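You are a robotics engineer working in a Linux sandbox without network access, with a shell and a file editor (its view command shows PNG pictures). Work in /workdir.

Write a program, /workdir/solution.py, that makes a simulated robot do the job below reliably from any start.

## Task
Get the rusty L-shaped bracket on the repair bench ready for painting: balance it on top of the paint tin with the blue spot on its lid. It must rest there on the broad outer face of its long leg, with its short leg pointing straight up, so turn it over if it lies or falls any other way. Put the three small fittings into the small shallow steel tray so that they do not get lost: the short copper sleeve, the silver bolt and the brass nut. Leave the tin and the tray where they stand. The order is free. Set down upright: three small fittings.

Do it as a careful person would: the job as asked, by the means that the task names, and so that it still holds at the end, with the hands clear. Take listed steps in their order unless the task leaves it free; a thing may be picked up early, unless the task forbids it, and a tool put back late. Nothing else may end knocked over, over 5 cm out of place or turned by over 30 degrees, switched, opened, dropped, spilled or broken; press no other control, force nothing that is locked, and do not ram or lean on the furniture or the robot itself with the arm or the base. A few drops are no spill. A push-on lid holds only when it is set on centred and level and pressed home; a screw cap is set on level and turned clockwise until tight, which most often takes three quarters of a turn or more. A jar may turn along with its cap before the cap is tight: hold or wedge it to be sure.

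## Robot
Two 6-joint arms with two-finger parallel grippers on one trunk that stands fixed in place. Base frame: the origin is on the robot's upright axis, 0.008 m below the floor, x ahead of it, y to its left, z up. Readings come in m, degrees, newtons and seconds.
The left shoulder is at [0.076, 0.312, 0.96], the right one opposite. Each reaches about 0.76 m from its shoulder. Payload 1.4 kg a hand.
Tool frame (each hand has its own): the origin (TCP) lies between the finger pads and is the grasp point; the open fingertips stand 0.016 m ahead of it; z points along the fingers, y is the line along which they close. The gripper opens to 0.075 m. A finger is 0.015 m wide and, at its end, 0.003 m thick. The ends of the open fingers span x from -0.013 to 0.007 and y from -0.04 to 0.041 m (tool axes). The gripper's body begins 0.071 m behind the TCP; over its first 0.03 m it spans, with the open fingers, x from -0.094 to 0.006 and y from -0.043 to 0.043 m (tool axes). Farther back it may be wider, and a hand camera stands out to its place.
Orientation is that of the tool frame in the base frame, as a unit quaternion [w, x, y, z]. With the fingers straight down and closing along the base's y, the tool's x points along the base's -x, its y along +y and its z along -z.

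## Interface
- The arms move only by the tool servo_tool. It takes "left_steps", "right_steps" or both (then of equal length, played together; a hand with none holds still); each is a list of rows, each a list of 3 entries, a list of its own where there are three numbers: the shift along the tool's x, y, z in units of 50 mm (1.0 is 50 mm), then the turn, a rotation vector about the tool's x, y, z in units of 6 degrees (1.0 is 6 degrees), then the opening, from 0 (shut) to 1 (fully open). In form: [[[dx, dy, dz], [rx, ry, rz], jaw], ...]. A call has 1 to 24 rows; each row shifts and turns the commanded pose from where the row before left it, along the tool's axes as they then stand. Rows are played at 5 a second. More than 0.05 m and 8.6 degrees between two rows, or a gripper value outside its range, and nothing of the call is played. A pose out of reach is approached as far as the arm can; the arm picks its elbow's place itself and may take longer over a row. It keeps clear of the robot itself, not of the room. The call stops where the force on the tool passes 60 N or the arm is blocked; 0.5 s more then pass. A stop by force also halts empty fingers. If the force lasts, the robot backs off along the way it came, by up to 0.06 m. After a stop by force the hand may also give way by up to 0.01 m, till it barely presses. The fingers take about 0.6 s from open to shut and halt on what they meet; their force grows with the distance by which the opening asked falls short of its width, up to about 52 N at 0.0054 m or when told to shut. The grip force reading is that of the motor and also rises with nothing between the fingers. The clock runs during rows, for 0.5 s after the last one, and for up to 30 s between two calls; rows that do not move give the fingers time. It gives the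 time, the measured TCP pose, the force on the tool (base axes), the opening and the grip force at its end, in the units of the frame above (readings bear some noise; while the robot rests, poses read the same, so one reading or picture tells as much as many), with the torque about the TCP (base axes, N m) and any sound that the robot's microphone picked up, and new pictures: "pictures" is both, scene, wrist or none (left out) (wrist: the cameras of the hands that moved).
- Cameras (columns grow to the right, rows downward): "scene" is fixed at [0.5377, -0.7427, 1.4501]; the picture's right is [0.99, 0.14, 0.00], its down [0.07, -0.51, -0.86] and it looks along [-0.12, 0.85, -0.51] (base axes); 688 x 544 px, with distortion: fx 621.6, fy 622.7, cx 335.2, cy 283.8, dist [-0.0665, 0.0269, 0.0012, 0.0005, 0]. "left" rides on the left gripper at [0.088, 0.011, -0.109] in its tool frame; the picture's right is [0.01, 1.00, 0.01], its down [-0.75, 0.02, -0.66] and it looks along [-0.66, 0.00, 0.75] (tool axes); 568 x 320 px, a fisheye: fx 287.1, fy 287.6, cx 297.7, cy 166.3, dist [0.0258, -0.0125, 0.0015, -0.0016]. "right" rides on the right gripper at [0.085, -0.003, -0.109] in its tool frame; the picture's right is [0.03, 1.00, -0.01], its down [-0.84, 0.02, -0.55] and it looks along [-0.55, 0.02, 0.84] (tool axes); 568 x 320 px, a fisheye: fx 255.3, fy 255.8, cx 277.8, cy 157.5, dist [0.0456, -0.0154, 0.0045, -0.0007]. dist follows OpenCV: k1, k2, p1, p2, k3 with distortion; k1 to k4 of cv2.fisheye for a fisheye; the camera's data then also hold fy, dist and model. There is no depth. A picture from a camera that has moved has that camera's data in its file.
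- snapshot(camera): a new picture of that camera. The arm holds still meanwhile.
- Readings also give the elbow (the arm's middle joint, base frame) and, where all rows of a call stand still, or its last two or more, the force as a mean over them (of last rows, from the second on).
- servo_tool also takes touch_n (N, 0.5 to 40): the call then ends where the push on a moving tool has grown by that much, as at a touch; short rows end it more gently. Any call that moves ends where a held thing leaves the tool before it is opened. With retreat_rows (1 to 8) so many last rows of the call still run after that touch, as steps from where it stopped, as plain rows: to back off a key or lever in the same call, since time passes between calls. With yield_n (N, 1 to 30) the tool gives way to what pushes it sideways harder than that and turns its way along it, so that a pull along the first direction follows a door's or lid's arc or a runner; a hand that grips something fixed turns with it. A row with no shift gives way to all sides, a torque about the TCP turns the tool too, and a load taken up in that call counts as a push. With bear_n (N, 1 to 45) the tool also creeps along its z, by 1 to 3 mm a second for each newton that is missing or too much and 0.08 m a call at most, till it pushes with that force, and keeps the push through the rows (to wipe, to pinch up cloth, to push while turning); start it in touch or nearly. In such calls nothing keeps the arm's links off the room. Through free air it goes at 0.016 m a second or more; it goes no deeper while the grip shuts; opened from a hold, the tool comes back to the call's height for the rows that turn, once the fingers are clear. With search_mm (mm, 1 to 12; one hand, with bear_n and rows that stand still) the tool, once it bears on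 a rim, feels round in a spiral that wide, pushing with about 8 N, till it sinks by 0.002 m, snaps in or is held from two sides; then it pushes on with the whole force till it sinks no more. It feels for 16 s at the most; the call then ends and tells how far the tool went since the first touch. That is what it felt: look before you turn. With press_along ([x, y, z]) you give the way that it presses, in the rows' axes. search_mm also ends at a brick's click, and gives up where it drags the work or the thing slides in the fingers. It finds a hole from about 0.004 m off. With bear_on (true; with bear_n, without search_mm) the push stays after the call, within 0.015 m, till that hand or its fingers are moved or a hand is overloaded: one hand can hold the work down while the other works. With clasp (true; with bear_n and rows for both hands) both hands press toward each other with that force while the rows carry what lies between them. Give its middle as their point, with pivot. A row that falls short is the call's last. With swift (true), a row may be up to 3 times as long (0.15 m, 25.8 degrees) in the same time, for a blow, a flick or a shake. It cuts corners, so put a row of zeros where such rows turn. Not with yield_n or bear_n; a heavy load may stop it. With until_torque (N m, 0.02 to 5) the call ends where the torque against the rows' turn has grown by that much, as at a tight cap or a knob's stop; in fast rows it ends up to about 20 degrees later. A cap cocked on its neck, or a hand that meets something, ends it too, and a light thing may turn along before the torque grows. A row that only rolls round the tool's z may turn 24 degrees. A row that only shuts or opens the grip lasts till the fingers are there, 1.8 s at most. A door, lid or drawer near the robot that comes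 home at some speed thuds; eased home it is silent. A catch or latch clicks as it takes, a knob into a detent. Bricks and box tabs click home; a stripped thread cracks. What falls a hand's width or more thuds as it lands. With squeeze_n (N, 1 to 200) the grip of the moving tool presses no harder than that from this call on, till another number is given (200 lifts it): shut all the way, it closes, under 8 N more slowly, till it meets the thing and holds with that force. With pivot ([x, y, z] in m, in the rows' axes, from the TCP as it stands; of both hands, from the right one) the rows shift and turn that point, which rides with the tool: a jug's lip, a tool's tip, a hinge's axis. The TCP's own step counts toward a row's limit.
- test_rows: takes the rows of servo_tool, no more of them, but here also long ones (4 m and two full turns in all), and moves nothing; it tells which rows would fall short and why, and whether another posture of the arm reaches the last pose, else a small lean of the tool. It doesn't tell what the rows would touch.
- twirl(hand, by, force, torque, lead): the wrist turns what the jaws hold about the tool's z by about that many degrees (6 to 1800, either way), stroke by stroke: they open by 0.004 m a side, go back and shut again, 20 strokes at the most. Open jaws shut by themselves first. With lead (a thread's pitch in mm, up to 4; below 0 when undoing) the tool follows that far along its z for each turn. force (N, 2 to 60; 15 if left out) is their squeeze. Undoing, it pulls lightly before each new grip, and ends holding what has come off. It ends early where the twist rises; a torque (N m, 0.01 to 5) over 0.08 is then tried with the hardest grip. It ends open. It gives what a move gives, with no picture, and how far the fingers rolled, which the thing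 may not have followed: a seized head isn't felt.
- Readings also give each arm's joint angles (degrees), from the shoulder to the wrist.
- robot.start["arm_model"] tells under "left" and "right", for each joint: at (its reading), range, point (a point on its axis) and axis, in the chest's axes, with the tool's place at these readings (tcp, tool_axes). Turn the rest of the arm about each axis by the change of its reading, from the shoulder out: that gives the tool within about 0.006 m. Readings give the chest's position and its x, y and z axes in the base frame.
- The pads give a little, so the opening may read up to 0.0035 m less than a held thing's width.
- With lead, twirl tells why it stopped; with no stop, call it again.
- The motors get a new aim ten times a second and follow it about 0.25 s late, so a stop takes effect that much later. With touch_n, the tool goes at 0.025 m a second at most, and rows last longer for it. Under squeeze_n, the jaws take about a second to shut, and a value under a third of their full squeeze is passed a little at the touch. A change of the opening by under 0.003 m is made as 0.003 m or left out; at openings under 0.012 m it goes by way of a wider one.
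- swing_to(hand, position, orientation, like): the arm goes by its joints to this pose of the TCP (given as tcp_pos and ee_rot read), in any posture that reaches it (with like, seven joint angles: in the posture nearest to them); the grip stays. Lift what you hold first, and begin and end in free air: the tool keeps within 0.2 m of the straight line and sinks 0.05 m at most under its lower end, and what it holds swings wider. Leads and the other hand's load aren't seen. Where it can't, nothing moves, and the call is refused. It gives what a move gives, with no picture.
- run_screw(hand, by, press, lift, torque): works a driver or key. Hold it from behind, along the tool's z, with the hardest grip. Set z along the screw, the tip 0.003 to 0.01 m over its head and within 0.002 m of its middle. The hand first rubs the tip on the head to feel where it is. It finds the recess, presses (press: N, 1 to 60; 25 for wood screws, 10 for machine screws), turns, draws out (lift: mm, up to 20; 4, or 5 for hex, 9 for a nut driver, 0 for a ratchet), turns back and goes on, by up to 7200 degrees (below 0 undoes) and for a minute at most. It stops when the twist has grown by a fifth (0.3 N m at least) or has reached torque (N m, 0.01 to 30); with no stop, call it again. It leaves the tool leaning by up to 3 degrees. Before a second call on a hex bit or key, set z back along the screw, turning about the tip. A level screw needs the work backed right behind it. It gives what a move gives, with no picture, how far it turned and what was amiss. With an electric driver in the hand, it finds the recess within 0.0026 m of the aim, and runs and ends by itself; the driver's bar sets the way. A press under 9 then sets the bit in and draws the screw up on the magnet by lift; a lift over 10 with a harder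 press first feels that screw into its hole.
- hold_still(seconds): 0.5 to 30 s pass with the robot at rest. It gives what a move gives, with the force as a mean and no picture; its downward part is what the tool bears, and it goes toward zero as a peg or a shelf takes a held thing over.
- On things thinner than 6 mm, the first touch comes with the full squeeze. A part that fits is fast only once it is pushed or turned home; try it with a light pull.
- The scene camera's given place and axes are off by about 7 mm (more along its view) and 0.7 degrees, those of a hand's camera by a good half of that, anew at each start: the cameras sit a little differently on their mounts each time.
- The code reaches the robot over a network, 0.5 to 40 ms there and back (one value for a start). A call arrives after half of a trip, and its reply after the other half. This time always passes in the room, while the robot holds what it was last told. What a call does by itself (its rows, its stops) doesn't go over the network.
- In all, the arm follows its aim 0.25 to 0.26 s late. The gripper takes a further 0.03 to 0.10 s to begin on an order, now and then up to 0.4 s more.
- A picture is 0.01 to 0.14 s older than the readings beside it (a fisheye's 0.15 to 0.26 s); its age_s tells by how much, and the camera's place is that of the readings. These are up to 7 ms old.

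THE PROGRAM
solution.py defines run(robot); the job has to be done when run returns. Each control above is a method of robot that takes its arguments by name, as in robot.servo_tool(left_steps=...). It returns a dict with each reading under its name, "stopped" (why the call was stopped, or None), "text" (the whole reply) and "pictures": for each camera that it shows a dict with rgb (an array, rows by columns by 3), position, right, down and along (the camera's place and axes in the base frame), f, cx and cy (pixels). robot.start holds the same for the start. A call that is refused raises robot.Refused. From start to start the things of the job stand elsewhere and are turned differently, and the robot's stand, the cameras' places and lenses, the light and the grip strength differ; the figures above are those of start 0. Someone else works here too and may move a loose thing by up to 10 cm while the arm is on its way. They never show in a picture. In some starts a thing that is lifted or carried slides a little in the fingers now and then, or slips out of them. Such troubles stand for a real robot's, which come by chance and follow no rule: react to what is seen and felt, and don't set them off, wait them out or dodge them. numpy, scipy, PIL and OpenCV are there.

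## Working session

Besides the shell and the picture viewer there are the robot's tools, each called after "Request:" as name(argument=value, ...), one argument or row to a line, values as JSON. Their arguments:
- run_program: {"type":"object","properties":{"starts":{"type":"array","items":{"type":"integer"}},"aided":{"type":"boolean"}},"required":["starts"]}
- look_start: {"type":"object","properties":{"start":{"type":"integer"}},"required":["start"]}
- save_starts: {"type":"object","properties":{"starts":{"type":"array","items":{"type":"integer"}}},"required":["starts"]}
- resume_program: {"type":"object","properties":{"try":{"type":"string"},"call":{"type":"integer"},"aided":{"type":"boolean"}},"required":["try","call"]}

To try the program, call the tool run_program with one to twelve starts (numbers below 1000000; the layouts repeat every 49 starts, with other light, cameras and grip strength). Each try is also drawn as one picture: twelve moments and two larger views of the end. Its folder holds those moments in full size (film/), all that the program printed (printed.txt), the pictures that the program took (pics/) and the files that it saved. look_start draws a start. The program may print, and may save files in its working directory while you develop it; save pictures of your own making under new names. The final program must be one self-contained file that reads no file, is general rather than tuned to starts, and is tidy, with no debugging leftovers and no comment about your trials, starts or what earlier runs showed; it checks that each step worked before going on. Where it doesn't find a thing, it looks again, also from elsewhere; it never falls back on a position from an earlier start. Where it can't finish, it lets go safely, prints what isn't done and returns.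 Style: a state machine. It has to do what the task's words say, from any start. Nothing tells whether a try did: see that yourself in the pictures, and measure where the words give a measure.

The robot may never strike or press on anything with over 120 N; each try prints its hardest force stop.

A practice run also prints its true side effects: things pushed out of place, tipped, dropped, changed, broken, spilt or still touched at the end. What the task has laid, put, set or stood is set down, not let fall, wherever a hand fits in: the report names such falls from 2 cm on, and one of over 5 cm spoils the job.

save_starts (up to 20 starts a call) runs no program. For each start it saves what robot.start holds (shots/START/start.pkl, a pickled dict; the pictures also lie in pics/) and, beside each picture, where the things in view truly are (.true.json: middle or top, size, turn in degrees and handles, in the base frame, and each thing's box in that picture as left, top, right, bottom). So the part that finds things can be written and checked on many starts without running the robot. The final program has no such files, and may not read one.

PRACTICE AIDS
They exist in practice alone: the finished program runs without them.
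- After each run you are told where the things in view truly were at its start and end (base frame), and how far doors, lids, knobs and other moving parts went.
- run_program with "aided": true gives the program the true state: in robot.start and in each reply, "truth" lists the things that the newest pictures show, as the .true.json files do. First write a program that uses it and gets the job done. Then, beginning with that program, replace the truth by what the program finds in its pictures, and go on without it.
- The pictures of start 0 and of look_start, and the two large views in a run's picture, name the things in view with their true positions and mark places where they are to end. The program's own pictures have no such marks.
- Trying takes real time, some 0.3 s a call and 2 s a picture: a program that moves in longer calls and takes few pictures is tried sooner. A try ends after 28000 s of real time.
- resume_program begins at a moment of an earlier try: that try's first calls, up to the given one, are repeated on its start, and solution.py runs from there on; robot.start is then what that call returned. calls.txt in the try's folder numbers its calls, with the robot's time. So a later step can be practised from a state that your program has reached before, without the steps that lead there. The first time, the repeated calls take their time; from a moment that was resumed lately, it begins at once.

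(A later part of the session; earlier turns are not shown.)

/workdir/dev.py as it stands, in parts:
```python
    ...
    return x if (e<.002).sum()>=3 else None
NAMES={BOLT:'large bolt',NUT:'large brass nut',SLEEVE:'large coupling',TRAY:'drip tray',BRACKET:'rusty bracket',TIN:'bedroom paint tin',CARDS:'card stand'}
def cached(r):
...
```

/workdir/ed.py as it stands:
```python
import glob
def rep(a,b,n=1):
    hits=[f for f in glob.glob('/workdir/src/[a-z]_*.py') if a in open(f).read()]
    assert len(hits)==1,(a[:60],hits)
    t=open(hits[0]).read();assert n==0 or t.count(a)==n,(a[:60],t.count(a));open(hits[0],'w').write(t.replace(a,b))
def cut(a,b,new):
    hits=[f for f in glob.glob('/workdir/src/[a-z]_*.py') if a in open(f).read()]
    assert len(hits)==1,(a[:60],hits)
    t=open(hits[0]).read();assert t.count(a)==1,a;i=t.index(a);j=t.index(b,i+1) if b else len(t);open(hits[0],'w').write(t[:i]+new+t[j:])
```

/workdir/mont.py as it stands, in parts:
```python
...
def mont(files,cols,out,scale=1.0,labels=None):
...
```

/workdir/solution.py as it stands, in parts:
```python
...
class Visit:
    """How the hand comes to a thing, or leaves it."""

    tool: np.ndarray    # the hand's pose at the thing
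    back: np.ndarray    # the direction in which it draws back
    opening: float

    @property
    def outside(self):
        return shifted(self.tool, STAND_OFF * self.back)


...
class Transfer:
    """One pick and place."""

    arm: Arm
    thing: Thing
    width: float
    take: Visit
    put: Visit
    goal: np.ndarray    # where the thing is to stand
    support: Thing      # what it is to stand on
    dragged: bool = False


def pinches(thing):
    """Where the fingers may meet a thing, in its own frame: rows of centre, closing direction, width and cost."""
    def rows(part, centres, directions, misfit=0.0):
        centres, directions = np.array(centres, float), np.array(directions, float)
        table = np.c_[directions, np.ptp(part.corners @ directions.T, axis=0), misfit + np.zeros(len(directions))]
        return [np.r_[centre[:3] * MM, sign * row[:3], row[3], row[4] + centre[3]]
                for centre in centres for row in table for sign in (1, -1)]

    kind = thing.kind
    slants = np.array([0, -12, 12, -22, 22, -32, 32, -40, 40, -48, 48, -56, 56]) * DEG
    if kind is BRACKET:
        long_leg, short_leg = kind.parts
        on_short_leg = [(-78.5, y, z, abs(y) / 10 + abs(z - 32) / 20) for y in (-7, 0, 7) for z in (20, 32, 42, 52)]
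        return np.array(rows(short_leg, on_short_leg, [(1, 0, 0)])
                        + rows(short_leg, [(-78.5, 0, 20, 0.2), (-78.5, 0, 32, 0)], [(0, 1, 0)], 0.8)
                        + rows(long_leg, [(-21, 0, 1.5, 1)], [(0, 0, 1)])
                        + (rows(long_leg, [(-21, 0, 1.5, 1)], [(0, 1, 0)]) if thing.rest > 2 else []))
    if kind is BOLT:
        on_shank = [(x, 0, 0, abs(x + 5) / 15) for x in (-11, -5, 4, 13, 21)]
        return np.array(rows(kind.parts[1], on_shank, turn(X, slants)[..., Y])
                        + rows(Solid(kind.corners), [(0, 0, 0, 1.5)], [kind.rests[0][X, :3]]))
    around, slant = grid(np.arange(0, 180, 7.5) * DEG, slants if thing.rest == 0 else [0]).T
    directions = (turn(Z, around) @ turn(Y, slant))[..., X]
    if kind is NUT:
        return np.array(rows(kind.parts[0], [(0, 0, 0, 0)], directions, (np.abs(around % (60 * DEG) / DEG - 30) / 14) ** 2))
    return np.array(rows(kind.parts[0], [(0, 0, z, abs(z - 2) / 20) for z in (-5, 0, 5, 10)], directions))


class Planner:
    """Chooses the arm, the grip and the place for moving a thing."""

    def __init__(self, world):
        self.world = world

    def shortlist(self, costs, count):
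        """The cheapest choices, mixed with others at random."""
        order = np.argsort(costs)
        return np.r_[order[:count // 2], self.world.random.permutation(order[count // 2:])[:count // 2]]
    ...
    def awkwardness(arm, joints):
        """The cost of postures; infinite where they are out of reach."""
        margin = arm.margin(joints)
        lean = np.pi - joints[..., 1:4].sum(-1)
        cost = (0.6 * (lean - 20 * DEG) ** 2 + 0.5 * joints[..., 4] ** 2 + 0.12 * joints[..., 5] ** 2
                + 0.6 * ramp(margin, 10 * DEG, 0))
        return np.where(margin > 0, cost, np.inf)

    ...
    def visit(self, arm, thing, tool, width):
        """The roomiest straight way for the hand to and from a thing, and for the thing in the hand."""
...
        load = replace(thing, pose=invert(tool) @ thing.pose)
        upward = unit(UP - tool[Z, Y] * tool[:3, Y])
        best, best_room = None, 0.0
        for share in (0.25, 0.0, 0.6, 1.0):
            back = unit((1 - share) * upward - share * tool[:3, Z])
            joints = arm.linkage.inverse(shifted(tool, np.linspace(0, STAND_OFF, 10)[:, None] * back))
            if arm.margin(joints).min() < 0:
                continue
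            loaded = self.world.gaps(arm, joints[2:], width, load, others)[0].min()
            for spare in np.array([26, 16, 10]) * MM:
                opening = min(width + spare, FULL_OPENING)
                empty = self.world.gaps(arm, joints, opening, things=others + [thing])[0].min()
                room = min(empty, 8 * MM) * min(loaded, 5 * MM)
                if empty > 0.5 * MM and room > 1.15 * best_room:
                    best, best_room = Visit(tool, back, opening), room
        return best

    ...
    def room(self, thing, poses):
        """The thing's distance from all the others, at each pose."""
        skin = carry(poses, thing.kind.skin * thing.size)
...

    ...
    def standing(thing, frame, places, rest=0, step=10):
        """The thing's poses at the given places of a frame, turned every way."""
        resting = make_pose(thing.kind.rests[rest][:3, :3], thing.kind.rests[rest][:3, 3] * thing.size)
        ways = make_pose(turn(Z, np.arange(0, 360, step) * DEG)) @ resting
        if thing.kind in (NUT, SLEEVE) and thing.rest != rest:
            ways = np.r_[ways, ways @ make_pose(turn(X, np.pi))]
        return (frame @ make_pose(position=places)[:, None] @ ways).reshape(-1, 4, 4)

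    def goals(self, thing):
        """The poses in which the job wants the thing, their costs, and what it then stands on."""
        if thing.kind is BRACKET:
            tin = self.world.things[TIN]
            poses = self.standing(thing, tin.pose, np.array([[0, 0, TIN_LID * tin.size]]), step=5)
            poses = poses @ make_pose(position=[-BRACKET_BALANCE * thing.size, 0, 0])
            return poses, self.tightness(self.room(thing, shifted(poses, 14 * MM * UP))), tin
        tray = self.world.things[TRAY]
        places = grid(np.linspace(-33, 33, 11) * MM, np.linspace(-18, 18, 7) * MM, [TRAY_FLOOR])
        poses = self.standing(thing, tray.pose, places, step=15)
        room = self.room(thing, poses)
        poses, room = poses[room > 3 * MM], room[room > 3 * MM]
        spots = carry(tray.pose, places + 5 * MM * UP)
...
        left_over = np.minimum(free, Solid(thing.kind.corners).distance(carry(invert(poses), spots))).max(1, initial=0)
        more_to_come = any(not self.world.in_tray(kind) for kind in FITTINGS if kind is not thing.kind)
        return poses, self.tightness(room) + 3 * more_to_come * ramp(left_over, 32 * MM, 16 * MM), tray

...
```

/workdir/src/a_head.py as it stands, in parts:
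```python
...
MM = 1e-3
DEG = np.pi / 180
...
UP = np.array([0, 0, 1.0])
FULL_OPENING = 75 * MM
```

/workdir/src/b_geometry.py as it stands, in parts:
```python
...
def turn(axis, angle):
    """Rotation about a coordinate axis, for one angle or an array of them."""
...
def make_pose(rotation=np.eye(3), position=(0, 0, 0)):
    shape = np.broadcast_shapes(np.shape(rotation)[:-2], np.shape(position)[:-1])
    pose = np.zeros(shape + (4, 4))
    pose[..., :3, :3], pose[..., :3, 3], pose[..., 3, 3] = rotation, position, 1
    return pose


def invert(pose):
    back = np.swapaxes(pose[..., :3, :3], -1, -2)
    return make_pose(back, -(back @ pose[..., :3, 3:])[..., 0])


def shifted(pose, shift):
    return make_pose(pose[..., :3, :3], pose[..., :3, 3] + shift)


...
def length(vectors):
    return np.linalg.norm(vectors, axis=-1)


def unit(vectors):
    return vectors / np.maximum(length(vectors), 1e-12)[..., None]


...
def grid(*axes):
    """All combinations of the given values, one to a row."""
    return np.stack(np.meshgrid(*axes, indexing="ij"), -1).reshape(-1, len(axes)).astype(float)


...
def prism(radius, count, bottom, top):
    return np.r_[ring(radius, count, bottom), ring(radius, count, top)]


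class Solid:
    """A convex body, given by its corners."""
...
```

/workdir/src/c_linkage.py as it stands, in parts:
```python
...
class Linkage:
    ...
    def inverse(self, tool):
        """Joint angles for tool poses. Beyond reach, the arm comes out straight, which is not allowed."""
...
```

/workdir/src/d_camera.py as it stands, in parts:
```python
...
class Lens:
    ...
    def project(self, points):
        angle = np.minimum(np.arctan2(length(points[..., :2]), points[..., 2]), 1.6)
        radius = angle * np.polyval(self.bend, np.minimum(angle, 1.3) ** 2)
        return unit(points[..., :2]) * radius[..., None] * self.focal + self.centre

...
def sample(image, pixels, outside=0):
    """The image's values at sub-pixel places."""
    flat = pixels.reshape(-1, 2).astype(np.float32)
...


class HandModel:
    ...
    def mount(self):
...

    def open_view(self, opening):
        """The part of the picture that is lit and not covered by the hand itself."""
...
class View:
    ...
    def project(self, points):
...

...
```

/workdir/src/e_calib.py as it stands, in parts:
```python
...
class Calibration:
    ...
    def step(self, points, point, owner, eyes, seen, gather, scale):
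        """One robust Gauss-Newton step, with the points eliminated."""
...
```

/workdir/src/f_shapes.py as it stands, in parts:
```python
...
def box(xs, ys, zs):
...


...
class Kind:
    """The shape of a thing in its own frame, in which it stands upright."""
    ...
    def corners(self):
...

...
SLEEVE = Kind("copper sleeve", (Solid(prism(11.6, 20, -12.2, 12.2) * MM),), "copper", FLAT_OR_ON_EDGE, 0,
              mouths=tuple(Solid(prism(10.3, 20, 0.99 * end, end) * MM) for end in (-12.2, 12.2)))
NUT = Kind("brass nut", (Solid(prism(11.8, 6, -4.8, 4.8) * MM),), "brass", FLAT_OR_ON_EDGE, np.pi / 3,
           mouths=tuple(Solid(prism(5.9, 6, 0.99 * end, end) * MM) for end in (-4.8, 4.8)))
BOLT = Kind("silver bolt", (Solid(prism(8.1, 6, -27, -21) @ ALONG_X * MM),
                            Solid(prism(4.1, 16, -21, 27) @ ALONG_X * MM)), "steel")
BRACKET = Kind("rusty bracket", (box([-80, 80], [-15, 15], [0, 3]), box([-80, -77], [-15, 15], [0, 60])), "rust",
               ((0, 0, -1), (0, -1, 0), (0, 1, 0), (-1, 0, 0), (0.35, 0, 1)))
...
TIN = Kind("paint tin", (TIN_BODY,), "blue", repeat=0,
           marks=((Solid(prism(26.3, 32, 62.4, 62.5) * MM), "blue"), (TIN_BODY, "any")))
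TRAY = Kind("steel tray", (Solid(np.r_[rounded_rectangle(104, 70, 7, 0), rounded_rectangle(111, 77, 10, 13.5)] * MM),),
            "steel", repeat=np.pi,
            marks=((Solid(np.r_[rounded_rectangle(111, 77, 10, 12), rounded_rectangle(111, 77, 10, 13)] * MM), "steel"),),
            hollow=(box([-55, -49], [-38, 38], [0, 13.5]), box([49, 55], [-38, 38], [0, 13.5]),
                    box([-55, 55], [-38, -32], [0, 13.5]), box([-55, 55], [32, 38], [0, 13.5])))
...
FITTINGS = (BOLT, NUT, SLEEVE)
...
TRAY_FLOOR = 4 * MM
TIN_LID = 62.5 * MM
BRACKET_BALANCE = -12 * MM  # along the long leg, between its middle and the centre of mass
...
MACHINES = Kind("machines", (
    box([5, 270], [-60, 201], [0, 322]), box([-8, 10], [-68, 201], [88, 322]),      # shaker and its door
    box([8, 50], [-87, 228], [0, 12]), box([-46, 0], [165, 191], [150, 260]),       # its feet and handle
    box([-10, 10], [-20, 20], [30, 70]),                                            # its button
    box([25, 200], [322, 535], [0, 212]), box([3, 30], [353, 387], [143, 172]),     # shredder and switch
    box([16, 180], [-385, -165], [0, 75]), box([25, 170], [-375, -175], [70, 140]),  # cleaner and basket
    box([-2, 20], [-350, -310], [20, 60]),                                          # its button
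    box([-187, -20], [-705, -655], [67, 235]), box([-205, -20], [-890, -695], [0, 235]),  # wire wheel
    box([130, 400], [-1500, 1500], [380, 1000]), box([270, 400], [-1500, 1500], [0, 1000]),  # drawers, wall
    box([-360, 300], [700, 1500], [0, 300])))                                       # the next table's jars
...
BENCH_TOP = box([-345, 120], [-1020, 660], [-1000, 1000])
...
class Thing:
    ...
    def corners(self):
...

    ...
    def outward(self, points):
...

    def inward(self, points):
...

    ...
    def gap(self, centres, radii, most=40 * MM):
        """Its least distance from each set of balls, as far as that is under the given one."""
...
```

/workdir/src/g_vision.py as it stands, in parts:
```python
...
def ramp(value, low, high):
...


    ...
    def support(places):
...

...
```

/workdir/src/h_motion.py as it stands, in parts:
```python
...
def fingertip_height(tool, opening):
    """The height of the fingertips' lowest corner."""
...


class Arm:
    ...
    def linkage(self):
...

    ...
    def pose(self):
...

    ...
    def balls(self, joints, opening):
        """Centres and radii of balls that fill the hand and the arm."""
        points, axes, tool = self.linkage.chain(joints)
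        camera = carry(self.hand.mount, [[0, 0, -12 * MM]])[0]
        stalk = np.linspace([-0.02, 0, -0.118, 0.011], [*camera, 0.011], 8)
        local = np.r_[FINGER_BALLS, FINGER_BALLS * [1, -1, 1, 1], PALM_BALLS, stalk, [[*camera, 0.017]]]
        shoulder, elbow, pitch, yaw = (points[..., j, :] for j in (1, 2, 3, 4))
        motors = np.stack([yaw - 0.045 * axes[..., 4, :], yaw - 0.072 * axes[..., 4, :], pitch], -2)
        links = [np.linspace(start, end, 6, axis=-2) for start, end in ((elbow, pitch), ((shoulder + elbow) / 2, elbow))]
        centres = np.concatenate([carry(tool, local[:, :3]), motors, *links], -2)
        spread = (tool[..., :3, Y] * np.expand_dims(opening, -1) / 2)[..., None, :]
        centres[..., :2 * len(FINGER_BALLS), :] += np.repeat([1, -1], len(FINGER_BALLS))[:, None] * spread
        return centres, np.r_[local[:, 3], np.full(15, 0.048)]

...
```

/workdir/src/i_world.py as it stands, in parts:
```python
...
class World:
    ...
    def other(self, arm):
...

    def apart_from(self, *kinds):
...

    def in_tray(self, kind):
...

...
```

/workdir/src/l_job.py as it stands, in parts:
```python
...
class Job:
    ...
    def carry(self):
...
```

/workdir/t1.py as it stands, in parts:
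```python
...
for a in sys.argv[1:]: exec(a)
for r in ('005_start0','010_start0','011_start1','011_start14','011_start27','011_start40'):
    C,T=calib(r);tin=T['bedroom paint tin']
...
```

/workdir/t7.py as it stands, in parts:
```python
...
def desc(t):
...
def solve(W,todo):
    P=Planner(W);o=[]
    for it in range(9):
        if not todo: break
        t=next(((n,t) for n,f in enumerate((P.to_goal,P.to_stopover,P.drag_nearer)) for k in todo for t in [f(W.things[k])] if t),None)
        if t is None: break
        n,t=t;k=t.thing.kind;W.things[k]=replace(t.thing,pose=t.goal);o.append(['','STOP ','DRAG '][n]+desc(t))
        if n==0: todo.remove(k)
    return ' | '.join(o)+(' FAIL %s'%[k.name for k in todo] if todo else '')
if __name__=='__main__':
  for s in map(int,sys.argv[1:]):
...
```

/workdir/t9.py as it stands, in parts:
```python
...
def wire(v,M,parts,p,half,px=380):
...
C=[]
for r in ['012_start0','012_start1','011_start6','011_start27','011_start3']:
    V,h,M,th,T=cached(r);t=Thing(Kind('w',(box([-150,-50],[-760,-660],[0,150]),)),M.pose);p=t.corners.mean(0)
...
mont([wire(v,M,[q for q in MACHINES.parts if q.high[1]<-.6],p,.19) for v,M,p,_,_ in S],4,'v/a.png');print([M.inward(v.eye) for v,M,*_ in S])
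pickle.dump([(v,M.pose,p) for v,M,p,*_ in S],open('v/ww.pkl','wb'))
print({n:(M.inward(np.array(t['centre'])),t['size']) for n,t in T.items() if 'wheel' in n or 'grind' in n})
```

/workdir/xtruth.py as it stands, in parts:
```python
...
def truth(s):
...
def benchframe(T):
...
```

View /workdir/v/a.png

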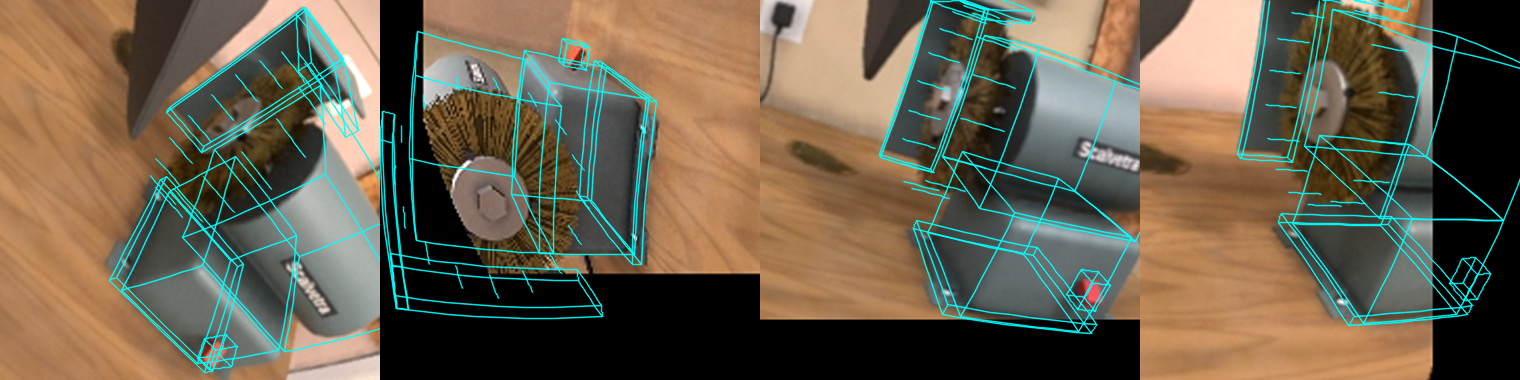

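```bash
cd /workdir && cat > /tmp/e.py <<'E'
from ed import *
rep('''    box([-187, -20], [-705, -655], [67, 235]), box([-205, -20], [-890, -695], [0, 235]),  # wire wheel
''','''    Solid((prism(79, 16, -25, 20) @ turn(X, -np.pi / 2) + [-104, -685, 150]) * MM),  # wire wheel
    box([-26, -16], [-714, -656], [65, 238]), box([-135, -16], [-714, -656], [228, 238]),  # its guard
    box([-180, -28], [-890, -705], [0, 8]), box([-180, -28], [-885, -722], [0, 95]),  # its foot
    box([-168, -40], [-885, -712], [88, 214]), box([-202, -178], [-845, -819], [30, 62]),  # its motor and switch
''')
rep("stalk, [[*camera, 0.017]]]","stalk, [[*camera, 0.012]]]")
E
PYTHONPATH=. python /tmp/e.py
cat > src/k_plan.py <<'E'
# ---------------------------------------------------------------------------------------- planning

STAND_OFF = 45 * MM


@dataclass
class Visit:
    """How the hand comes to a thing, or leaves it."""

    tool: np.ndarray    # the hand's pose at the thing
    back: np.ndarray    # the direction in which it draws back
    opening: float

    @property
    def outside(self):
        return shifted(self.tool, STAND_OFF * self.back)


@dataclass
class Transfer:
    """One pick and place."""

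    arm: Arm
    thing: Thing
    width: float
    take: Visit
    put: Visit
    placed: Thing       # the thing as it is to stand
    support: Thing      # what it is to stand on
    cost: float = 0.0
    dragged: bool = False


def pinches(thing, dragging):
    """Where the fingers may meet a thing, in its own frame: rows of centre, closing direction, width and cost."""
    def rows(part, centres, directions, misfit=0.0):
        centres, directions = np.array(centres, float), np.array(directions, float)
        table = np.c_[directions, np.ptp(part.corners @ directions.T, axis=0), misfit + np.zeros(len(directions))]
        return [np.r_[centre[:3] * MM, sign * row[:3], row[3], row[4] + centre[3]]
                for centre in centres for row in table for sign in (1, -1)]

    kind = thing.kind
    slants = np.arange(-48, 49, 6) * DEG if dragging and thing.rest == 0 else np.zeros(1)
    if kind is BRACKET:
        long_leg, short_leg = kind.parts
        found = (rows(short_leg, [(-78.5, y, z, abs(y) / 10 + abs(z - 36) / 25) for y in (-7, 0, 7) for z in (20, 32, 42, 52)], [(1, 0, 0)])
                 + rows(short_leg, [(-74, 0, z, abs(z - 32) / 20) for z in (20, 32, 42, 50)], [(0, 1, 0)], 0.8)
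                 + rows(long_leg, [(-21, 0, 1.5, 1)], [(0, 0, 1)]))
        if dragging or thing.rest > 2:
            found += rows(long_leg, [(x, 0, 1.5, 1 + abs(x + 21) / 60) for x in (-45, -21, 20, 60)], [(0, 1, 0)])
        return np.array(found)
    if kind is BOLT:
        head, shank = kind.parts
        across = turn(X, slants)[..., Y]
        found = (rows(shank, [(x, 0, 0, abs(x + 5) / 15) for x in (-11, -5, 4, 13, 21)], across, 2 * np.abs(slants))
                 + rows(Solid(kind.corners), [(0, 0, 0, 1.5)], [kind.rests[0][X, :3]]))
        return np.array(found + (rows(head, [(-24, 0, 0, 0.5), (-27, 0, 0, 1)], across) if dragging else []))
    around, slant = grid(np.arange(0, 180, 7.5) * DEG, slants).T
    directions = (turn(Z, around) @ turn(Y, slant))[..., X]
    if kind is NUT:
        return np.array(rows(kind.parts[0], [(0, 0, 0, 0)], directions, (np.abs(around % (60 * DEG) / DEG - 30) / 14) ** 2))
    return np.array(rows(kind.parts[0], [(0, 0, z, abs(z - 1) / 8) for z in (-5, 0, 5, 9, 13)], directions))


def holds(thing, dragging=False):
    """All the ways of holding a thing as it rests: the tool's poses, the widths and the costs."""
    table = pinches(thing, dragging)
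    slant = np.abs(table[:, 3:6] @ thing.pose[Z, :3])
    table = table[slant < (0.8 if dragging else slant.min() + 0.1)]
    which, lean = grid(np.arange(len(table)), np.r_[-54:42:4, 42:80:2] * DEG).T
    table = table[which.astype(int)]
    closing = table[:, 3:6] @ thing.pose[:3, :3].T
    sideways = unit(np.cross(UP, closing))
    rotation = np.stack([sideways, closing, np.cross(sideways, closing)], -1) @ turn(Y, lean)
    tools = make_pose(rotation, thing.outward(table[:, :3]) - rotation @ [0.5 * MM, 0, 10 * MM])
    widths = table[:, 6] * thing.size
    tools[:, Z, 3] += np.maximum(thing.foot + 0.8 * MM - fingertip_height(tools, widths), 0)
    return tools, widths, table[:, 7] + 4 * np.abs(closing[:, Z])


def awkwardness(arm, joints):
    """The cost of postures; infinite where they are out of reach."""
    margin = arm.margin(joints)
    lean = np.pi - joints[..., 1:4].sum(-1)
    cost = (0.6 * (lean - 20 * DEG) ** 2 + 0.5 * joints[..., 4] ** 2 + 0.12 * joints[..., 5] ** 2
            + 0.6 * ramp(margin, 10 * DEG, 0))
    return np.where(margin > 0, cost, np.inf)


def tightness(gaps):
    return np.where(gaps > 1 * MM, 4 * ramp(gaps, 14 * MM, 0) ** 2, np.inf)


def standing(thing, frame, places, rest=0, step=10):
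    """The thing's poses at the given places of a frame, turned every way."""
    resting = make_pose(thing.kind.rests[rest][:3, :3], thing.kind.rests[rest][:3, 3] * thing.size)
    ways = make_pose(turn(Z, np.arange(0, 360, step) * DEG)) @ resting
    if thing.kind in (NUT, SLEEVE) and thing.rest != rest:
        ways = np.r_[ways, ways @ make_pose(turn(X, np.pi))]
    return (frame @ make_pose(position=places)[:, None] @ ways).reshape(-1, 4, 4)


class Planner:
    """Chooses the arm, the grip and the place for moving a thing."""

    def __init__(self, world):
        self.world = world

    def supposing(self, thing):
        """A planner for the world as it would be with this thing in it."""
        world = copy.copy(self.world)
        world.things = {**world.things, thing.kind: thing}
        return Planner(world)

    def shortlist(self, costs, count):
        """The cheapest choices, followed by others at random."""
        order = np.argsort(costs)
        return np.r_[order[:count // 2], self.world.random.permutation(order[count // 2:])[:count // 2]]

    def hand_costs(self, arm, tools, widths, others, extra, most):
        """Adds the costs of the hand's poses to the extra ones. Only so many poses are tried; the rest are ruled out."""
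        joints = arm.linkage.inverse(tools)
        camera = (tools @ arm.hand.mount[:, 3])[:, Z] - self.world.height
        costs = extra + awkwardness(arm, joints) + ramp(camera, 28 * MM, 10 * MM)
        tried = np.flatnonzero(np.isfinite(costs) & (camera > 10 * MM))
        tried = tried[self.shortlist(costs[tried], most)]
        around, below = self.world.gaps(arm, joints[tried], widths[tried] + 10 * MM, things=others)
        clear = below + 5 * MM * np.abs(tools[tried, Z, Y]) > 0
        totals = np.full(len(tools), np.inf)
        totals[tried[clear]] = (costs[tried] + tightness(around))[clear]
        return totals

    def grips(self, arm, thing, dragging=False):
        """The holds that this arm can take."""
        tools, widths, costs = holds(thing, dragging)
        costs = self.hand_costs(arm, tools, widths, self.world.apart_from(thing.kind), costs, 900)
        usable = np.flatnonzero(np.isfinite(costs))
        own, _ = self.world.gaps(arm, arm.linkage.inverse(tools[usable]), widths[usable] + 10 * MM, things=[thing])
        usable = usable[own > 0.5 * MM]
        return tools[usable], widths[usable], costs[usable]

    def visit(self, arm, thing, tool, width, lifted=True):
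        """The roomiest straight way for the hand to and from a thing, and for the thing in the hand."""
        others = self.world.apart_from(thing.kind)
        upward = unit(UP - tool[Z, Y] * tool[:3, Y])
        best, best_room = None, 0.0
        for share in (0.25, 0.0, 0.6, 1.0):
            back = unit((1 - share) * upward - share * tool[:3, Z])
            shifts = np.linspace(0, STAND_OFF, 10)[:, None] * back
            joints = arm.linkage.inverse(shifted(tool, shifts))
            if arm.margin(joints).min() < 0:
                continue
            passing = self.room(thing, shifted(thing.pose, shifts * lifted))
            loaded = passing[1:].min() + max(2 * MM - passing[0], 0)
            for spare in np.array([26, 16, 10]) * MM:
                opening = min(width + spare, FULL_OPENING)
                empty = self.world.gaps(arm, joints, opening, things=others + [thing])[0].min()
                room = min(empty, 8 * MM) * min(loaded, 8 * MM)
                if empty > 0.5 * MM and room > 1.15 * best_room:
                    best, best_room = Visit(tool, back, opening), room
        return best

    def placings(self, thing, grips, goals, goal_costs):
        """Yields ways of setting the thing down at different goals, cheap ones first. The grips are given by arm."""
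        choices = []
        for arm, (tools, widths, costs) in grips.items():
            grip, goal = grid(self.shortlist(costs, 80), self.shortlist(goal_costs, 1200)).astype(int).T
            puts = goals[goal] @ (invert(thing.pose) @ tools)[grip]
            totals = self.hand_costs(arm, puts, widths[grip], self.world.apart_from(thing.kind), costs[grip] + goal_costs[goal], 1500)
            choices += [(totals[k], arm, tools[grip[k]], widths[grip[k]], puts[k], goals[goal[k]])
                        for k in np.flatnonzero(np.isfinite(totals))]
        choices.sort(key=lambda choice: choice[0])
        for _ in range(40):
            if not choices:
                return
            cost, arm, tool, width, put_tool, goal = choices.pop(0)
            placed = replace(thing, pose=goal)
            put = self.visit(arm, placed, put_tool, width)
            if put is None:
                choices = [choice for choice in choices if np.abs(choice[4] - put_tool).max() > 0.02]
            elif (yield cost, arm, tool, width, put, placed):
                pass

    def transfers(self, thing, goals, goal_costs, support, given=None):
        """Yields ways of taking the thing to different goals, cheap ones first.

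        Where grips are given for each arm, they count as taken already."""
        grips = given or {arm: self.grips(arm, thing) for arm in self.world.arms}
        choices = []
        for arm, (tools, widths, costs) in grips.items():
            grip, goal = grid(self.shortlist(costs, 80), self.shortlist(goal_costs, 1200)).astype(int).T
            puts = goals[goal] @ (invert(thing.pose) @ tools)[grip]
            totals = self.hand_costs(arm, puts, widths[grip], self.world.apart_from(thing.kind), costs[grip] + goal_costs[goal], 1500)
            choices += [(totals[k], arm, grip[k], goals[goal[k]], puts[k]) for k in np.flatnonzero(np.isfinite(totals))]
        takes, offered, failures = {}, [], 0
        for cost, arm, grip, goal, put_tool in sorted(choices, key=lambda choice: choice[0]):
            if any(length((goal - other)[:3, 3]) < thing.kind.radius / 2 + 4 * MM for other in offered):
                continue
            tool, width = grips[arm][0][grip], grips[arm][1][grip]
            if (arm, grip) not in takes:
                takes[arm, grip] = Visit(tool, UP, width) if given else self.visit(arm, thing, tool, width)
            if takes[arm, grip] and failures < 60:
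                placed = replace(thing, pose=goal)
                put = self.visit(arm, placed, put_tool, width)
                failures += put is None
                if put:
                    offered.append(goal)
                    yield Transfer(arm, thing, width, takes[arm, grip], put, placed, support, cost)

    def room(self, thing, poses):
        """The thing's distance from all the others, at each pose."""
        skin = carry(poses, thing.kind.skin * thing.size)
        return np.min([other.gap(skin, 0.0, 80 * MM) for other in self.world.apart_from(thing.kind)], 0)

    def goals(self, thing):
        """The poses in which the job wants the thing, their costs, and what it then stands on."""
        if thing.kind is BRACKET:
            tin = self.world.things[TIN]
            poses = standing(thing, tin.pose, np.array([[0, 0, TIN_LID * tin.size]]), step=5)
            poses = poses @ make_pose(position=[-BRACKET_BALANCE * thing.size, 0, 0])
            return poses, tightness(self.room(thing, shifted(poses, 14 * MM * UP))), tin
        tray = self.world.things[TRAY]
        places = grid(np.linspace(-33, 33, 13) * MM, np.linspace(-18, 18, 9) * MM, [TRAY_FLOOR])
        poses = standing(thing, tray.pose, places, step=15)
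        room = self.room(thing, poses)
        poses, room = poses[room > 3 * MM], room[room > 3 * MM]
        spots = carry(tray.pose, places + 5 * MM * UP)
        free = np.min([other.gap(spots[:, None], 0.0) for other in self.world.apart_from(thing.kind)], 0)
        left_over = np.minimum(free, Solid(thing.kind.corners).distance(carry(invert(poses), spots))).max(1, initial=0)
        return poses, tightness(room) + 3 * bool(self.to_follow(thing)) * ramp(left_over, 32 * MM, 16 * MM), tray

    def to_follow(self, thing):
        """The fittings that will have to share the tray with this thing."""
        return [kind for kind in FITTINGS if thing.kind in FITTINGS and kind is not thing.kind and not self.world.in_tray(kind)]

    def later_costs(self, placed):
        """What it would cost to set down the remaining fittings, however they may then be held."""
        if not self.to_follow(placed):
            return 0.0
        later, kind = self.supposing(placed), self.to_follow(placed)[0]
        thing = Thing(kind, kind.rests[0])
        grips = dict.fromkeys(self.world.arms, holds(thing))
        transfer = next(later.transfers(thing, *later.goals(thing), grips), None)
        return transfer.cost + later.later_costs(transfer.placed) if transfer else 30.0

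    def to_goal(self, thing, given=None):
        return self.transfers(thing, *self.goals(thing), given)

    def best_to_goal(self, thing, given=None):
        choices = itertools.islice(self.to_goal(thing, given), 6 if self.to_follow(thing) else 1)
        return min(choices, key=lambda transfer: transfer.cost + self.later_costs(transfer.placed), default=None)

    def spot_costs(self, thing, poses, shoulder, radius):
        """The costs of leaving the thing on the bench: it should lie free, and within the radius of the shoulder."""
        room = self.room(thing, poses)
        from_edge = self.world.things[MACHINES].inward(carry(poses, thing.kind.corners))[..., X].min(1) - BENCH_TOP.low[X]
        costs = (25 * np.maximum(length((poses[:, :3, 3] - shoulder)[:, :2]) - radius, 0) + 4 * ramp(room, 80 * MM, 0)
                 + 2 * ramp(from_edge, 0.1, 0) + 2 * length(poses[:, :3, 3] - thing.position))
        return np.where((room > 8 * MM) & (from_edge > 20 * MM), costs, np.inf)

    def to_bench(self, thing, rests, shoulder, given=None):
        bench = self.world.things[MACHINES]
        places = grid(np.arange(-0.29, -0.06, 0.04), np.arange(-0.62, 0.4, 0.04), [0])
        places = places[length(bench.outward(places) - thing.position) < 0.5]
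        poses = np.concatenate([standing(thing, bench.pose, places, rest, step=20) for rest in rests])
        costs = self.spot_costs(thing, poses, shoulder, 0.47)
        return self.transfers(thing, poses[np.isfinite(costs)], costs[np.isfinite(costs)], bench, given)

    def goal_shoulder(self, thing):
        target = self.world.things[TIN if thing.kind is BRACKET else TRAY].position
        return min((arm.linkage.base for arm in self.world.arms), key=lambda base: length(base - target))

    def righting(self, thing):
        """Sets a thing that has fallen over upright on the bench, or at least one step nearer to that."""
        for rests in [[0], [1, 2], [3]][:(0, 1, 1, 2, 3)[thing.rest]]:
            transfer = next(self.to_bench(thing, rests, self.goal_shoulder(thing)), None)
            if transfer:
                return transfer
        return None

    def relay(self, thing):
        """Moves the thing to a spot from which it can go on with another grip or the other arm."""
        for transfer in itertools.islice(self.to_bench(thing, [thing.rest], self.goal_shoulder(thing)), 8):
            later = self.supposing(transfer.placed)
            if next(later.to_goal(transfer.placed), None) or later.righting(transfer.placed):
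                return transfer
        return None

    def drag(self, thing):
        """Slides a thing along the bench that is hemmed in, or too far off for level jaws: slanted ones reach farther."""
        others = self.world.apart_from(thing.kind)
        choices = [(cost, arm, tool, width) for arm in self.world.arms
                   for tool, width, cost in zip(*self.grips(arm, thing, dragging=True))]
        for k in self.shortlist([choice[0] for choice in choices], 30):
            cost, arm, tool, width = choices[k]
            take = self.visit(arm, thing, tool, width, lifted=False)
            angle, distance = grid(np.arange(-90, 91, 15) * DEG, np.arange(0.03, 0.15, 0.02)).T
            shifts = turn(Z, angle) @ unit((arm.linkage.base - thing.position) * [1, 1, 0]) * distance[:, None]
            costs = self.spot_costs(thing, shifted(thing.pose, shifts), arm.linkage.base, 0.62)
            for shift in shifts[np.argsort(costs)[:np.isfinite(costs).sum()]] if take else ():
                path = np.linspace(0, 1, 16)[:, None] * shift
                joints = arm.linkage.inverse(shifted(tool, path))
                gaps = np.minimum(self.room(thing, shifted(thing.pose, path)), self.world.gaps(arm, joints, width, things=others)[0])
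                if arm.margin(joints).min() > 0 and gaps.min() >= min(gaps[0], 4 * MM):
                    placed = replace(thing, pose=shifted(thing.pose, shift))
                    put = self.visit(arm, placed, shifted(tool, shift), width, lifted=False)
                    if put:
                        return Transfer(arm, thing, width, take, put, placed, self.world.things[MACHINES], cost, dragged=True)
        return None

    def next_transfer(self, things):
        """What to do next: bring a thing to its goal, or else prepare for that."""
        direct = [transfer for thing in things for transfer in itertools.islice(self.to_goal(thing), 1)]
        if direct:
            return self.best_to_goal(direct[0].thing) or direct[0]
        steps = (step(thing) for step in (self.righting, self.relay, self.drag) for thing in things)
        return next(filter(None, steps), None)
E
cat > /tmp/e.py <<'E'
from ed import *
cut('    def placings(','    def transfers(','')
t=open('t7.py').read()
a=t.index("        t=next(((n,t)");b=t.index("    return ' | '.join")
t=t[:a]+"""        t=P.next_transfer([W.things[k] for k in todo])
        if t is None: break
        n=2 if t.dragged else int(t.support.kind is MACHINES);k=t.thing.kind;W.things[k]=t.placed;o.append(['','STOP ','DRAG '][n]+desc(t)+' c%.1f'%t.cost)
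        if n==0: todo.remove(k)
"""+t[b:]
t=t[:t.index("if __name__")]+'''def one(s):
    W=world(s)
    if W is None or TRAY not in W.things: return f'{s} -'
    t0=time.time();o=solve(W,[k for k in (*FITTINGS,BRACKET) if k in W.things]);return f'{s} %.0fs '%(time.time()-t0)+o
if __name__=='__main__':
    import multiprocessing as mp
    for o in mp.Pool(2).imap(one,list(map(int,sys.argv[1:])) or range(49)): print(o,flush=True)
'''
open('t7.py','w').write(t)
E
PYTHONPATH=. python /tmp/e.py; python t7.py 0 1 6 8 14 19 27 28 32 35 40 47
```

```text
0 35s bol0L w8 p42 s0 o16/10 c7.9 | nut0L w20 p26 s0 o26/16 c2.2 | sle0L w23 p46 s0 o26/16 c2.2 | bra0R w3 p46 s0 o26/26 c0.5
1 31s bol0L w8 p14 s0 o26/16 c2.5 | nut0L w20 p34 s0 o26/16 c3.9 | sle0L w23 p30 s0 o26/26 c3.9 | bra0R w3 p38 s0 o26/26 c0.3
6 28s bol0R w54 p54 s0 o21/16 c6.8 | nut0L w22 p42 s0 o26/16 c6.0 | sle0R w23 p38 s0 o26/16 c2.9 | bra0R w3 p50 s0 o26/26 c1.1
8 31s nut0R w20 p30 s0 o26/16 c1.8 | sle0R w23 p50 s0 o16/16 c5.9 | bra0R w30 p42 s0 o26/26 c1.0 | DRAG bol0R w8 p44 s-30 o16/26 c4.2 | bol0R w8 p30 s0 o26/10 c5.3
14 27s nut0L w20 p26 s0 o26/16 c1.6 | bra0R w3 p34 s0 o26/26 c0.4 | DRAG bol0L w15 p25 s18 o26/26 c2.1 | bol0L w54 p26 s0 o21/10 c9.8 | DRAG sle0L w33 p62 s36 o26/26 c4.6 | sle0L w23 p50 s0 o26/16 c3.2
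19 37s nut0L w20 p42 s0 o26/16 c1.8 | sle0L w23 p54 s0 o26/26 c8.3 | DRAG bol0L w15 p54 s-24 o26/26 c2.7 | bol0L w8 p42 s0 o26/10 c4.9 | DRAG bra0R w3 p14 s0 o26/26 c0.3 | DRAG bra0R w3 p18 s0 o26/26 c0.2 | DRAG bra0R w3 p14 s0 o26/26 c0.3 | DRAG bra0R w3 p18 s0 o26/26 c0.2 | DRAG bra0R w3 p18 s0 o26/26 c0.2 FAIL ['rusty bracket']
27 31s bol0L w8 p30 s0 o26/16 c2.3 | nut0L w20 p50 s0 o26/16 c4.5 | sle0L w23 p42 s0 o26/26 c3.8 | bra0R w3 p42 s0 o26/26 c0.3
28 29s nut0L w20 p22 s0 o26/16 c1.6 | sle0L w23 p26 s0 o26/16 c4.7 | bra0R w3 p50 s0 o26/26 c0.5 FAIL ['silver bolt']
32 24s nut0L w22 p50 s0 o26/10 c2.3 | DRAG bol0L w15 p52 s-18 o26/26 c2.2 | bol0L w8 p46 s0 o26/16 c4.0 | DRAG bra0R w30 p50 s0 o26/26 c3.8 | STOP bra0R w30 p50 s0 o26/26 c4.4 | bra0R w3 p54 s0 o26/26 c0.6 FAIL ['copper sleeve']
35 34s nut0L w22 p22 s0 o26/16 c2.0 | sle0L w23 p38 s0 o26/10 c6.2 | bra0R w3 p42 s0 o26/26 c0.4 | DRAG bol0L w14 p56 s30 o26/26 c5.0 | bol0L w8 p42 s0 o26/16 c3.8
40 37s nut0L w20 p34 s0 o26/10 c1.9 | DRAG bol0L w8 p62 s48 o26/26 c5.2 | DRAG bol0L w8 p49 s18 o26/26 c2.2 | STOP bol0L w54 p46 s0 o21/21 c5.0 | bol0L w54 p26 s0 o21/10 c9.7 | DRAG bra0R w30 p26 s0 o26/26 c0.8 | DRAG bra0R w3 p-34 s0 o26/26 c0.7 | DRAG bra0R w3 p-34 s0 o26/26 c0.7 | DRAG bra0R w3 p-26 s0 o26/26 c0.7 FAIL ['copper sleeve', 'rusty bracket']
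47 -
```

```bash
cd /workdir && cat > t12.py <<'E'
from t7 import *
def dbg(s,k,drag,drop=()):
    W=world(s);P=Planner(W);t=W.things[k]
    for d in drop: del W.things[d]
    for a in W.arms:
        T,w,c=holds(t,drag);q=a.linkage.inverse(T);ok=a.margin(q)>0;cam=(T@a.hand.mount[:,3])[:,2]-W.height;ok2=ok&(cam>.01);i=np.flatnonzero(ok2)[:3000]
        g={o.kind.name.split()[-1]:W.gaps(a,q[i],w[i]+.01,things=[o])[0] for o in W.things.values()};b=W.gaps(a,q[i],w[i]+.01,things=[])[1]+.005*np.abs(T[i,2,1])
        G=P.grips(a,t,drag);vis=[P.visit(a,t,x,y,not drag) is not None for x,y in list(zip(*G[:2]))[:25]]
        print(s,k.name,a.side,'reach',ok.sum(),'cam',ok2.sum(),'below',(b>0).sum(),{n:(int((x>.001).sum()),round(float(x.max())*1e3,1)) for n,x in g.items() if (x<=.001).any()},'grips',len(G[0]),'visits',sum(vis),'/',len(vis))
if __name__=='__main__':
    dbg(14,BOLT,False);dbg(8,BOLT,False,[SLEEVE]);dbg(28,BOLT,True);dbg(32,SLEEVE,True,[NUT]);dbg(40,SLEEVE,True,[BOLT])
    for s in (19,40):
        W=world(s);P=Planner(W);t=W.things[BRACKET];G,gc,_=P.goals(t);a=W.arms[1]
        for nm,(T,w,c) in (('all',holds(t)),('grips',P.grips(a,t))):
            puts=G[None]@(invert(t.pose)@T)[:,None];q=a.linkage.inverse(puts);i,j=np.nonzero(a.margin(q)>0);print(s,nm,len(T),len(i),np.isfinite(gc[j]).sum())
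            if len(i): print(np.unique((np.arccos(-T[i,2,2])/DEG).round()),np.unique(w[i].round(3)),P.room(t,shifted(G[np.unique(j)],.014*UP)))
E
python t12.py
```

```text
14 silver bolt left reach 8 cam 8 below 7 {'tin': (1, 1.4)} grips 1 visits 0 / 1
14 silver bolt right reach 13 cam 13 below 13 {'tin': (0, -18.5)} grips 0 visits 0 / 0
8 silver bolt left reach 0 cam 0 below 0 {} grips 0 visits 0 / 0
8 silver bolt right reach 194 cam 188 below 101 {'machines': (0, -1.5), 'tin': (77, 40.0)} grips 0 visits 0 / 0
28 silver bolt left reach 25 cam 21 below 8 {'bolt': (0, -0.2), 'tin': (4, 8.7)} grips 0 visits 0 / 0
28 silver bolt right reach 18 cam 18 below 18 {'bolt': (8, 4.3), 'tin': (0, -0.2)} grips 0 visits 0 / 0
32 copper sleeve left reach 3327 cam 3327 below 2285 {'machines': (0, -1.0), 'sleeve': (336, 5.2)} grips 0 visits 0 / 0
32 copper sleeve right reach 0 cam 0 below 0 {} grips 0 visits 0 / 0
40 copper sleeve left reach 54 cam 54 below 54 {'machines': (0, -6.7), 'sleeve': (0, -0.9)} grips 0 visits 0 / 0
40 copper sleeve right reach 0 cam 0 below 0 {} grips 0 visits 0 / 0
19 all 1376 11 0
[54.] [0.03] [-0.009 -0.006 -0.009 -0.008 -0.009 -0.008 -0.008]
19 grips 230 11 0
[54.] [0.03] [-0.009 -0.006 -0.009 -0.008 -0.009 -0.008 -0.008]
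40 all 1376 0 0
40 grips 183 0 0
```

```bash
cd /workdir && cat > /tmp/e.py <<'E'
from ed import *
rep("np.r_[-54:42:4, 42:80:2] * DEG","np.r_[-78:-44:2, -44:72:4] * DEG")
rep('''        across = turn(X, slants)[..., Y]
''','''        slants = slants if dragging else np.array([-16, -8, 0, 8, 16]) * DEG
        across = turn(X, slants)[..., Y]
''')
rep("(0.8 if dragging else slant.min() + 0.1)","(0.8 if dragging else max(slant.min() + 0.1, 0.3))")
rep('''            poses = poses @ make_pose(position=[-BRACKET_BALANCE * thing.size, 0, 0])
            return poses, tightness(self.room(thing, shifted(poses, 14 * MM * UP))), tin
''','''            which, drawn_in = grid(np.arange(len(poses)), np.array([0, 8, 16, 22]) * MM).T
            poses = poses[which.astype(int)] @ make_pose(position=np.outer(BRACKET_BALANCE + drawn_in, [-thing.size, 0, 0]))
            return poses, tightness(self.room(thing, shifted(poses, 14 * MM * UP))) + (drawn_in / (9 * MM)) ** 2, tin
''')
E
PYTHONPATH=. python /tmp/e.py; python t12.py 2>&1 | cut -c1-200 | head -8
python - <<'E'
t=open('t9.py').read();exec(t[:t.index('C=[]')])
C=[]
for r in ['012_start0','012_start1','011_start14','011_start40','011_start8','011_start19','011_start6']:
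    V,h,M,th,T=cached(r);t=Thing(Kind('w',(box([-10,10],[-30,30],[0,90]),)),M.pose);p=t.corners.mean(0)
    C+=[(v,M,p,unit(M.inward(v.eye)-M.inward(p)),length(v.eye-p)) for v in V if sample(v.hand.open_view(v.opening),v.project(t.corners)).mean()>.85 and length(v.eye-p)<.33]
S=[min(C,key=lambda c:c[4])]
for i in range(3): S.append(max(C,key=lambda c:min(length(c[3]-s[3]) for s in S)/c[4]))
mont([wire(v,M,MACHINES.parts[:5],p,.1) for v,M,p,_,_ in S],4,'v/a.png');print([M.inward(v.eye) for v,M,*_ in S])
pickle.dump([(v,M.pose,p) for v,M,p,*_ in S],open('v/ww.pkl','wb'))
print({n:{k:x for k,x in t.items() if k not in('box','name')} for n,t in T.items() if 'shaker' in n and ('button' in n or 'size' in t)})
import xtruth
for s in (0,8,14,32,40):
    T=xtruth.truth(s);b=xtruth.benchframe(T)
    if b and 'large coupling' in T: print(s,b[1].T@(T['large coupling']['centre']-b[0]))
E
```

```text
14 silver bolt left reach 125 cam 113 below 112 {'bolt': (110, 4.6), 'tin': (20, 24.7)} grips 20 visits 0 / 20
14 silver bolt right reach 413 cam 119 below 114 {'tin': (0, -12.6)} grips 0 visits 0 / 0
8 silver bolt left reach 0 cam 0 below 0 {} grips 0 visits 0 / 0
8 silver bolt right reach 967 cam 641 below 453 {'machines': (39, 12.1), 'bolt': (637, 5.0), 'tin': (362, 40.0)} grips 1 visits 1 / 1
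28 silver bolt left reach 95 cam 23 below 12 {'bolt': (0, -0.2), 'tin': (7, 7.6)} grips 0 visits 0 / 0
28 silver bolt right reach 1152 cam 86 below 74 {'bolt': (26, 4.3), 'tin': (0, -0.2)} grips 0 visits 0 / 0
32 copper sleeve left reach 14864 cam 6063 below 2669 {'machines': (21, 3.0), 'sleeve': (730, 5.2)} grips 7 visits 7 / 7
32 copper sleeve right reach 0 cam 0 below 0 {} grips 0 visits 0 / 0
[array([-0.174, -0.045,  0.074]), array([-0.113,  0.051,  0.186]), array([-0.175,  0.084,  0.073]), array([-0.122, -0.083,  0.212])]
{'paint shaker start button': {'centre': [0.718, 0.096, 0.957], 'handles': [[0.714, 0.096, 0.957]], 'moves': 'slides', 'axis': [1.0, 0.02, 0.0], 'now': -0.0, 'shut_open': [0.0, 0.004]}, 'paint shaker plug': {'centre': [1.035, -0.019, 1.067], 'size': [0.036, 0.04, 0.043], 'yaw': -89.0, 'tilt': 90, 'foot_top_z': [1.047, 1.088]}}
0 [-0.03  -0.076  0.012]
14 [-0.016  0.163  0.013]
32 [-0.016 -0.002  0.012]
40 [-0.017  0.007  0.012]
```

View /workdir/v/a.png

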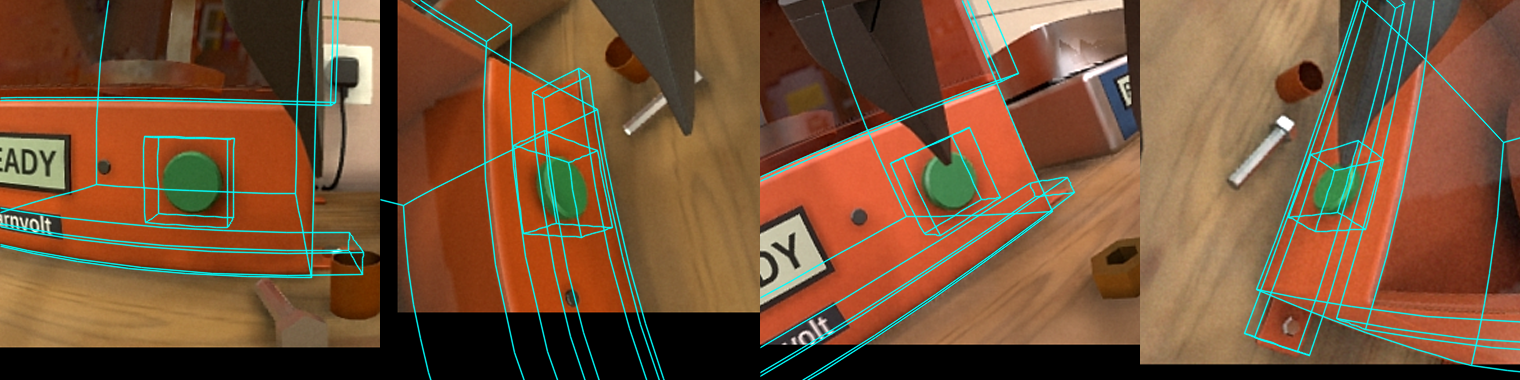

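```bash
cd /workdir && cat > /tmp/e.py <<'E'
from ed import *
rep("    box([-10, 10], [-20, 20], [30, 70]),                                            # its button\n","    Solid((prism(17, 16, -5, 10)[:, ::-1] + [0, 0, 50]) * MM),  # its button\n")
rep("box([-8, 10], [-68, 201], [88, 322])","box([-6, 10], [-68, 201], [88, 322])")
rep('''        return np.array(found + (rows(head, [(-24, 0, 0, 0.5), (-27, 0, 0, 1)], across) if dragging else []))
''','''        for skew in np.array([0, -18, 18, -36, 36] if dragging else []) * DEG:
            found += rows(head, [(-24, 0, 0, 0.5), (-26, 0, 0, 1)], across @ turn(Z, skew), 4 * abs(skew))
        return np.array(found)
''')
E
PYTHONPATH=. python /tmp/e.py; python t12.py 2>&1 | cut -c1-200 | sed -n 5,9p;  python t7.py 8 14 19 28 32 40
```

```text
28 silver bolt left reach 412 cam 31 below 21 {'bolt': (0, 0.5), 'tin': (16, 25.6)} grips 1 visits 1 / 1
28 silver bolt right reach 2516 cam 354 below 328 {'bolt': (155, 3.9), 'tin': (5, 9.2)} grips 2 visits 2 / 2
32 copper sleeve left reach 14864 cam 6063 below 2669 {'machines': (472, 8.4), 'sleeve': (730, 5.2)} grips 217 visits 25 / 25
32 copper sleeve right reach 0 cam 0 below 0 {} grips 0 visits 0 / 0
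40 copper sleeve left reach 4121 cam 329 below 329 {'machines': (20, 2.5), 'sleeve': (2, 1.1)} grips 1 visits 1 / 1
8 30s nut0R w22 p20 s0 o26/16 c1.8 | sle0R w23 p48 s0 o16/16 c5.9 | bol0R w54 p52 s0 o10/21 c10.6 | bra0R w30 p44 s0 o26/26 c1.0
14 32s nut0L w20 p24 s0 o26/16 c1.6 | bra0R w3 p32 s0 o26/26 c0.4 | DRAG bol0L w15 p33 s18 o26/26 c2.2 | bol0L w8 p32 s16 o26/26 c6.4 | DRAG sle0L w33 p63 s36 o26/26 c3.6 | sle0L w23 p58 s0 o26/26 c5.0
19 26s nut0L w20 p40 s0 o26/10 c1.7 | sle0L w23 p56 s0 o26/26 c6.4 | bra0R w3 p68 s0 o26/26 c2.6 | DRAG bol0L w15 p56 s-36 o26/26 c4.2 | bol0L w8 p40 s0 o26/16 c3.4
28 30s nut0L w20 p24 s0 o26/16 c1.6 | sle0R w23 p52 s0 o26/16 c5.4 | bra0R w3 p48 s0 o26/26 c0.5 | DRAG bol0L w16 p63 s-42 o26/26 c5.9 | bol0R w8 p52 s-8 o26/10 c6.2
32 24s bol0L w8 p54 s-16 o26/26 c6.8 | nut0L w22 p48 s0 o26/10 c6.0 | sle0L w23 p56 s0 o26/16 c4.2 | DRAG bra0R w30 p50 s0 o26/26 c3.8 | STOP bra0R w30 p56 s0 o26/26 c3.8 | bra0R w3 p54 s0 o26/26 c0.6
40 20s nut0L w20 p40 s0 o26/10 c2.3 | bra0R w30 p62 s0 o26/26 c5.7 | DRAG bol0L w8 p61 s48 o26/26 c5.2 | bol0L w8 p50 s16 o26/16 c7.2 | DRAG sle0L w33 p68 s36 o26/16 c8.8 | sle0L w23 p40 s0 o26/16 c3.7
```

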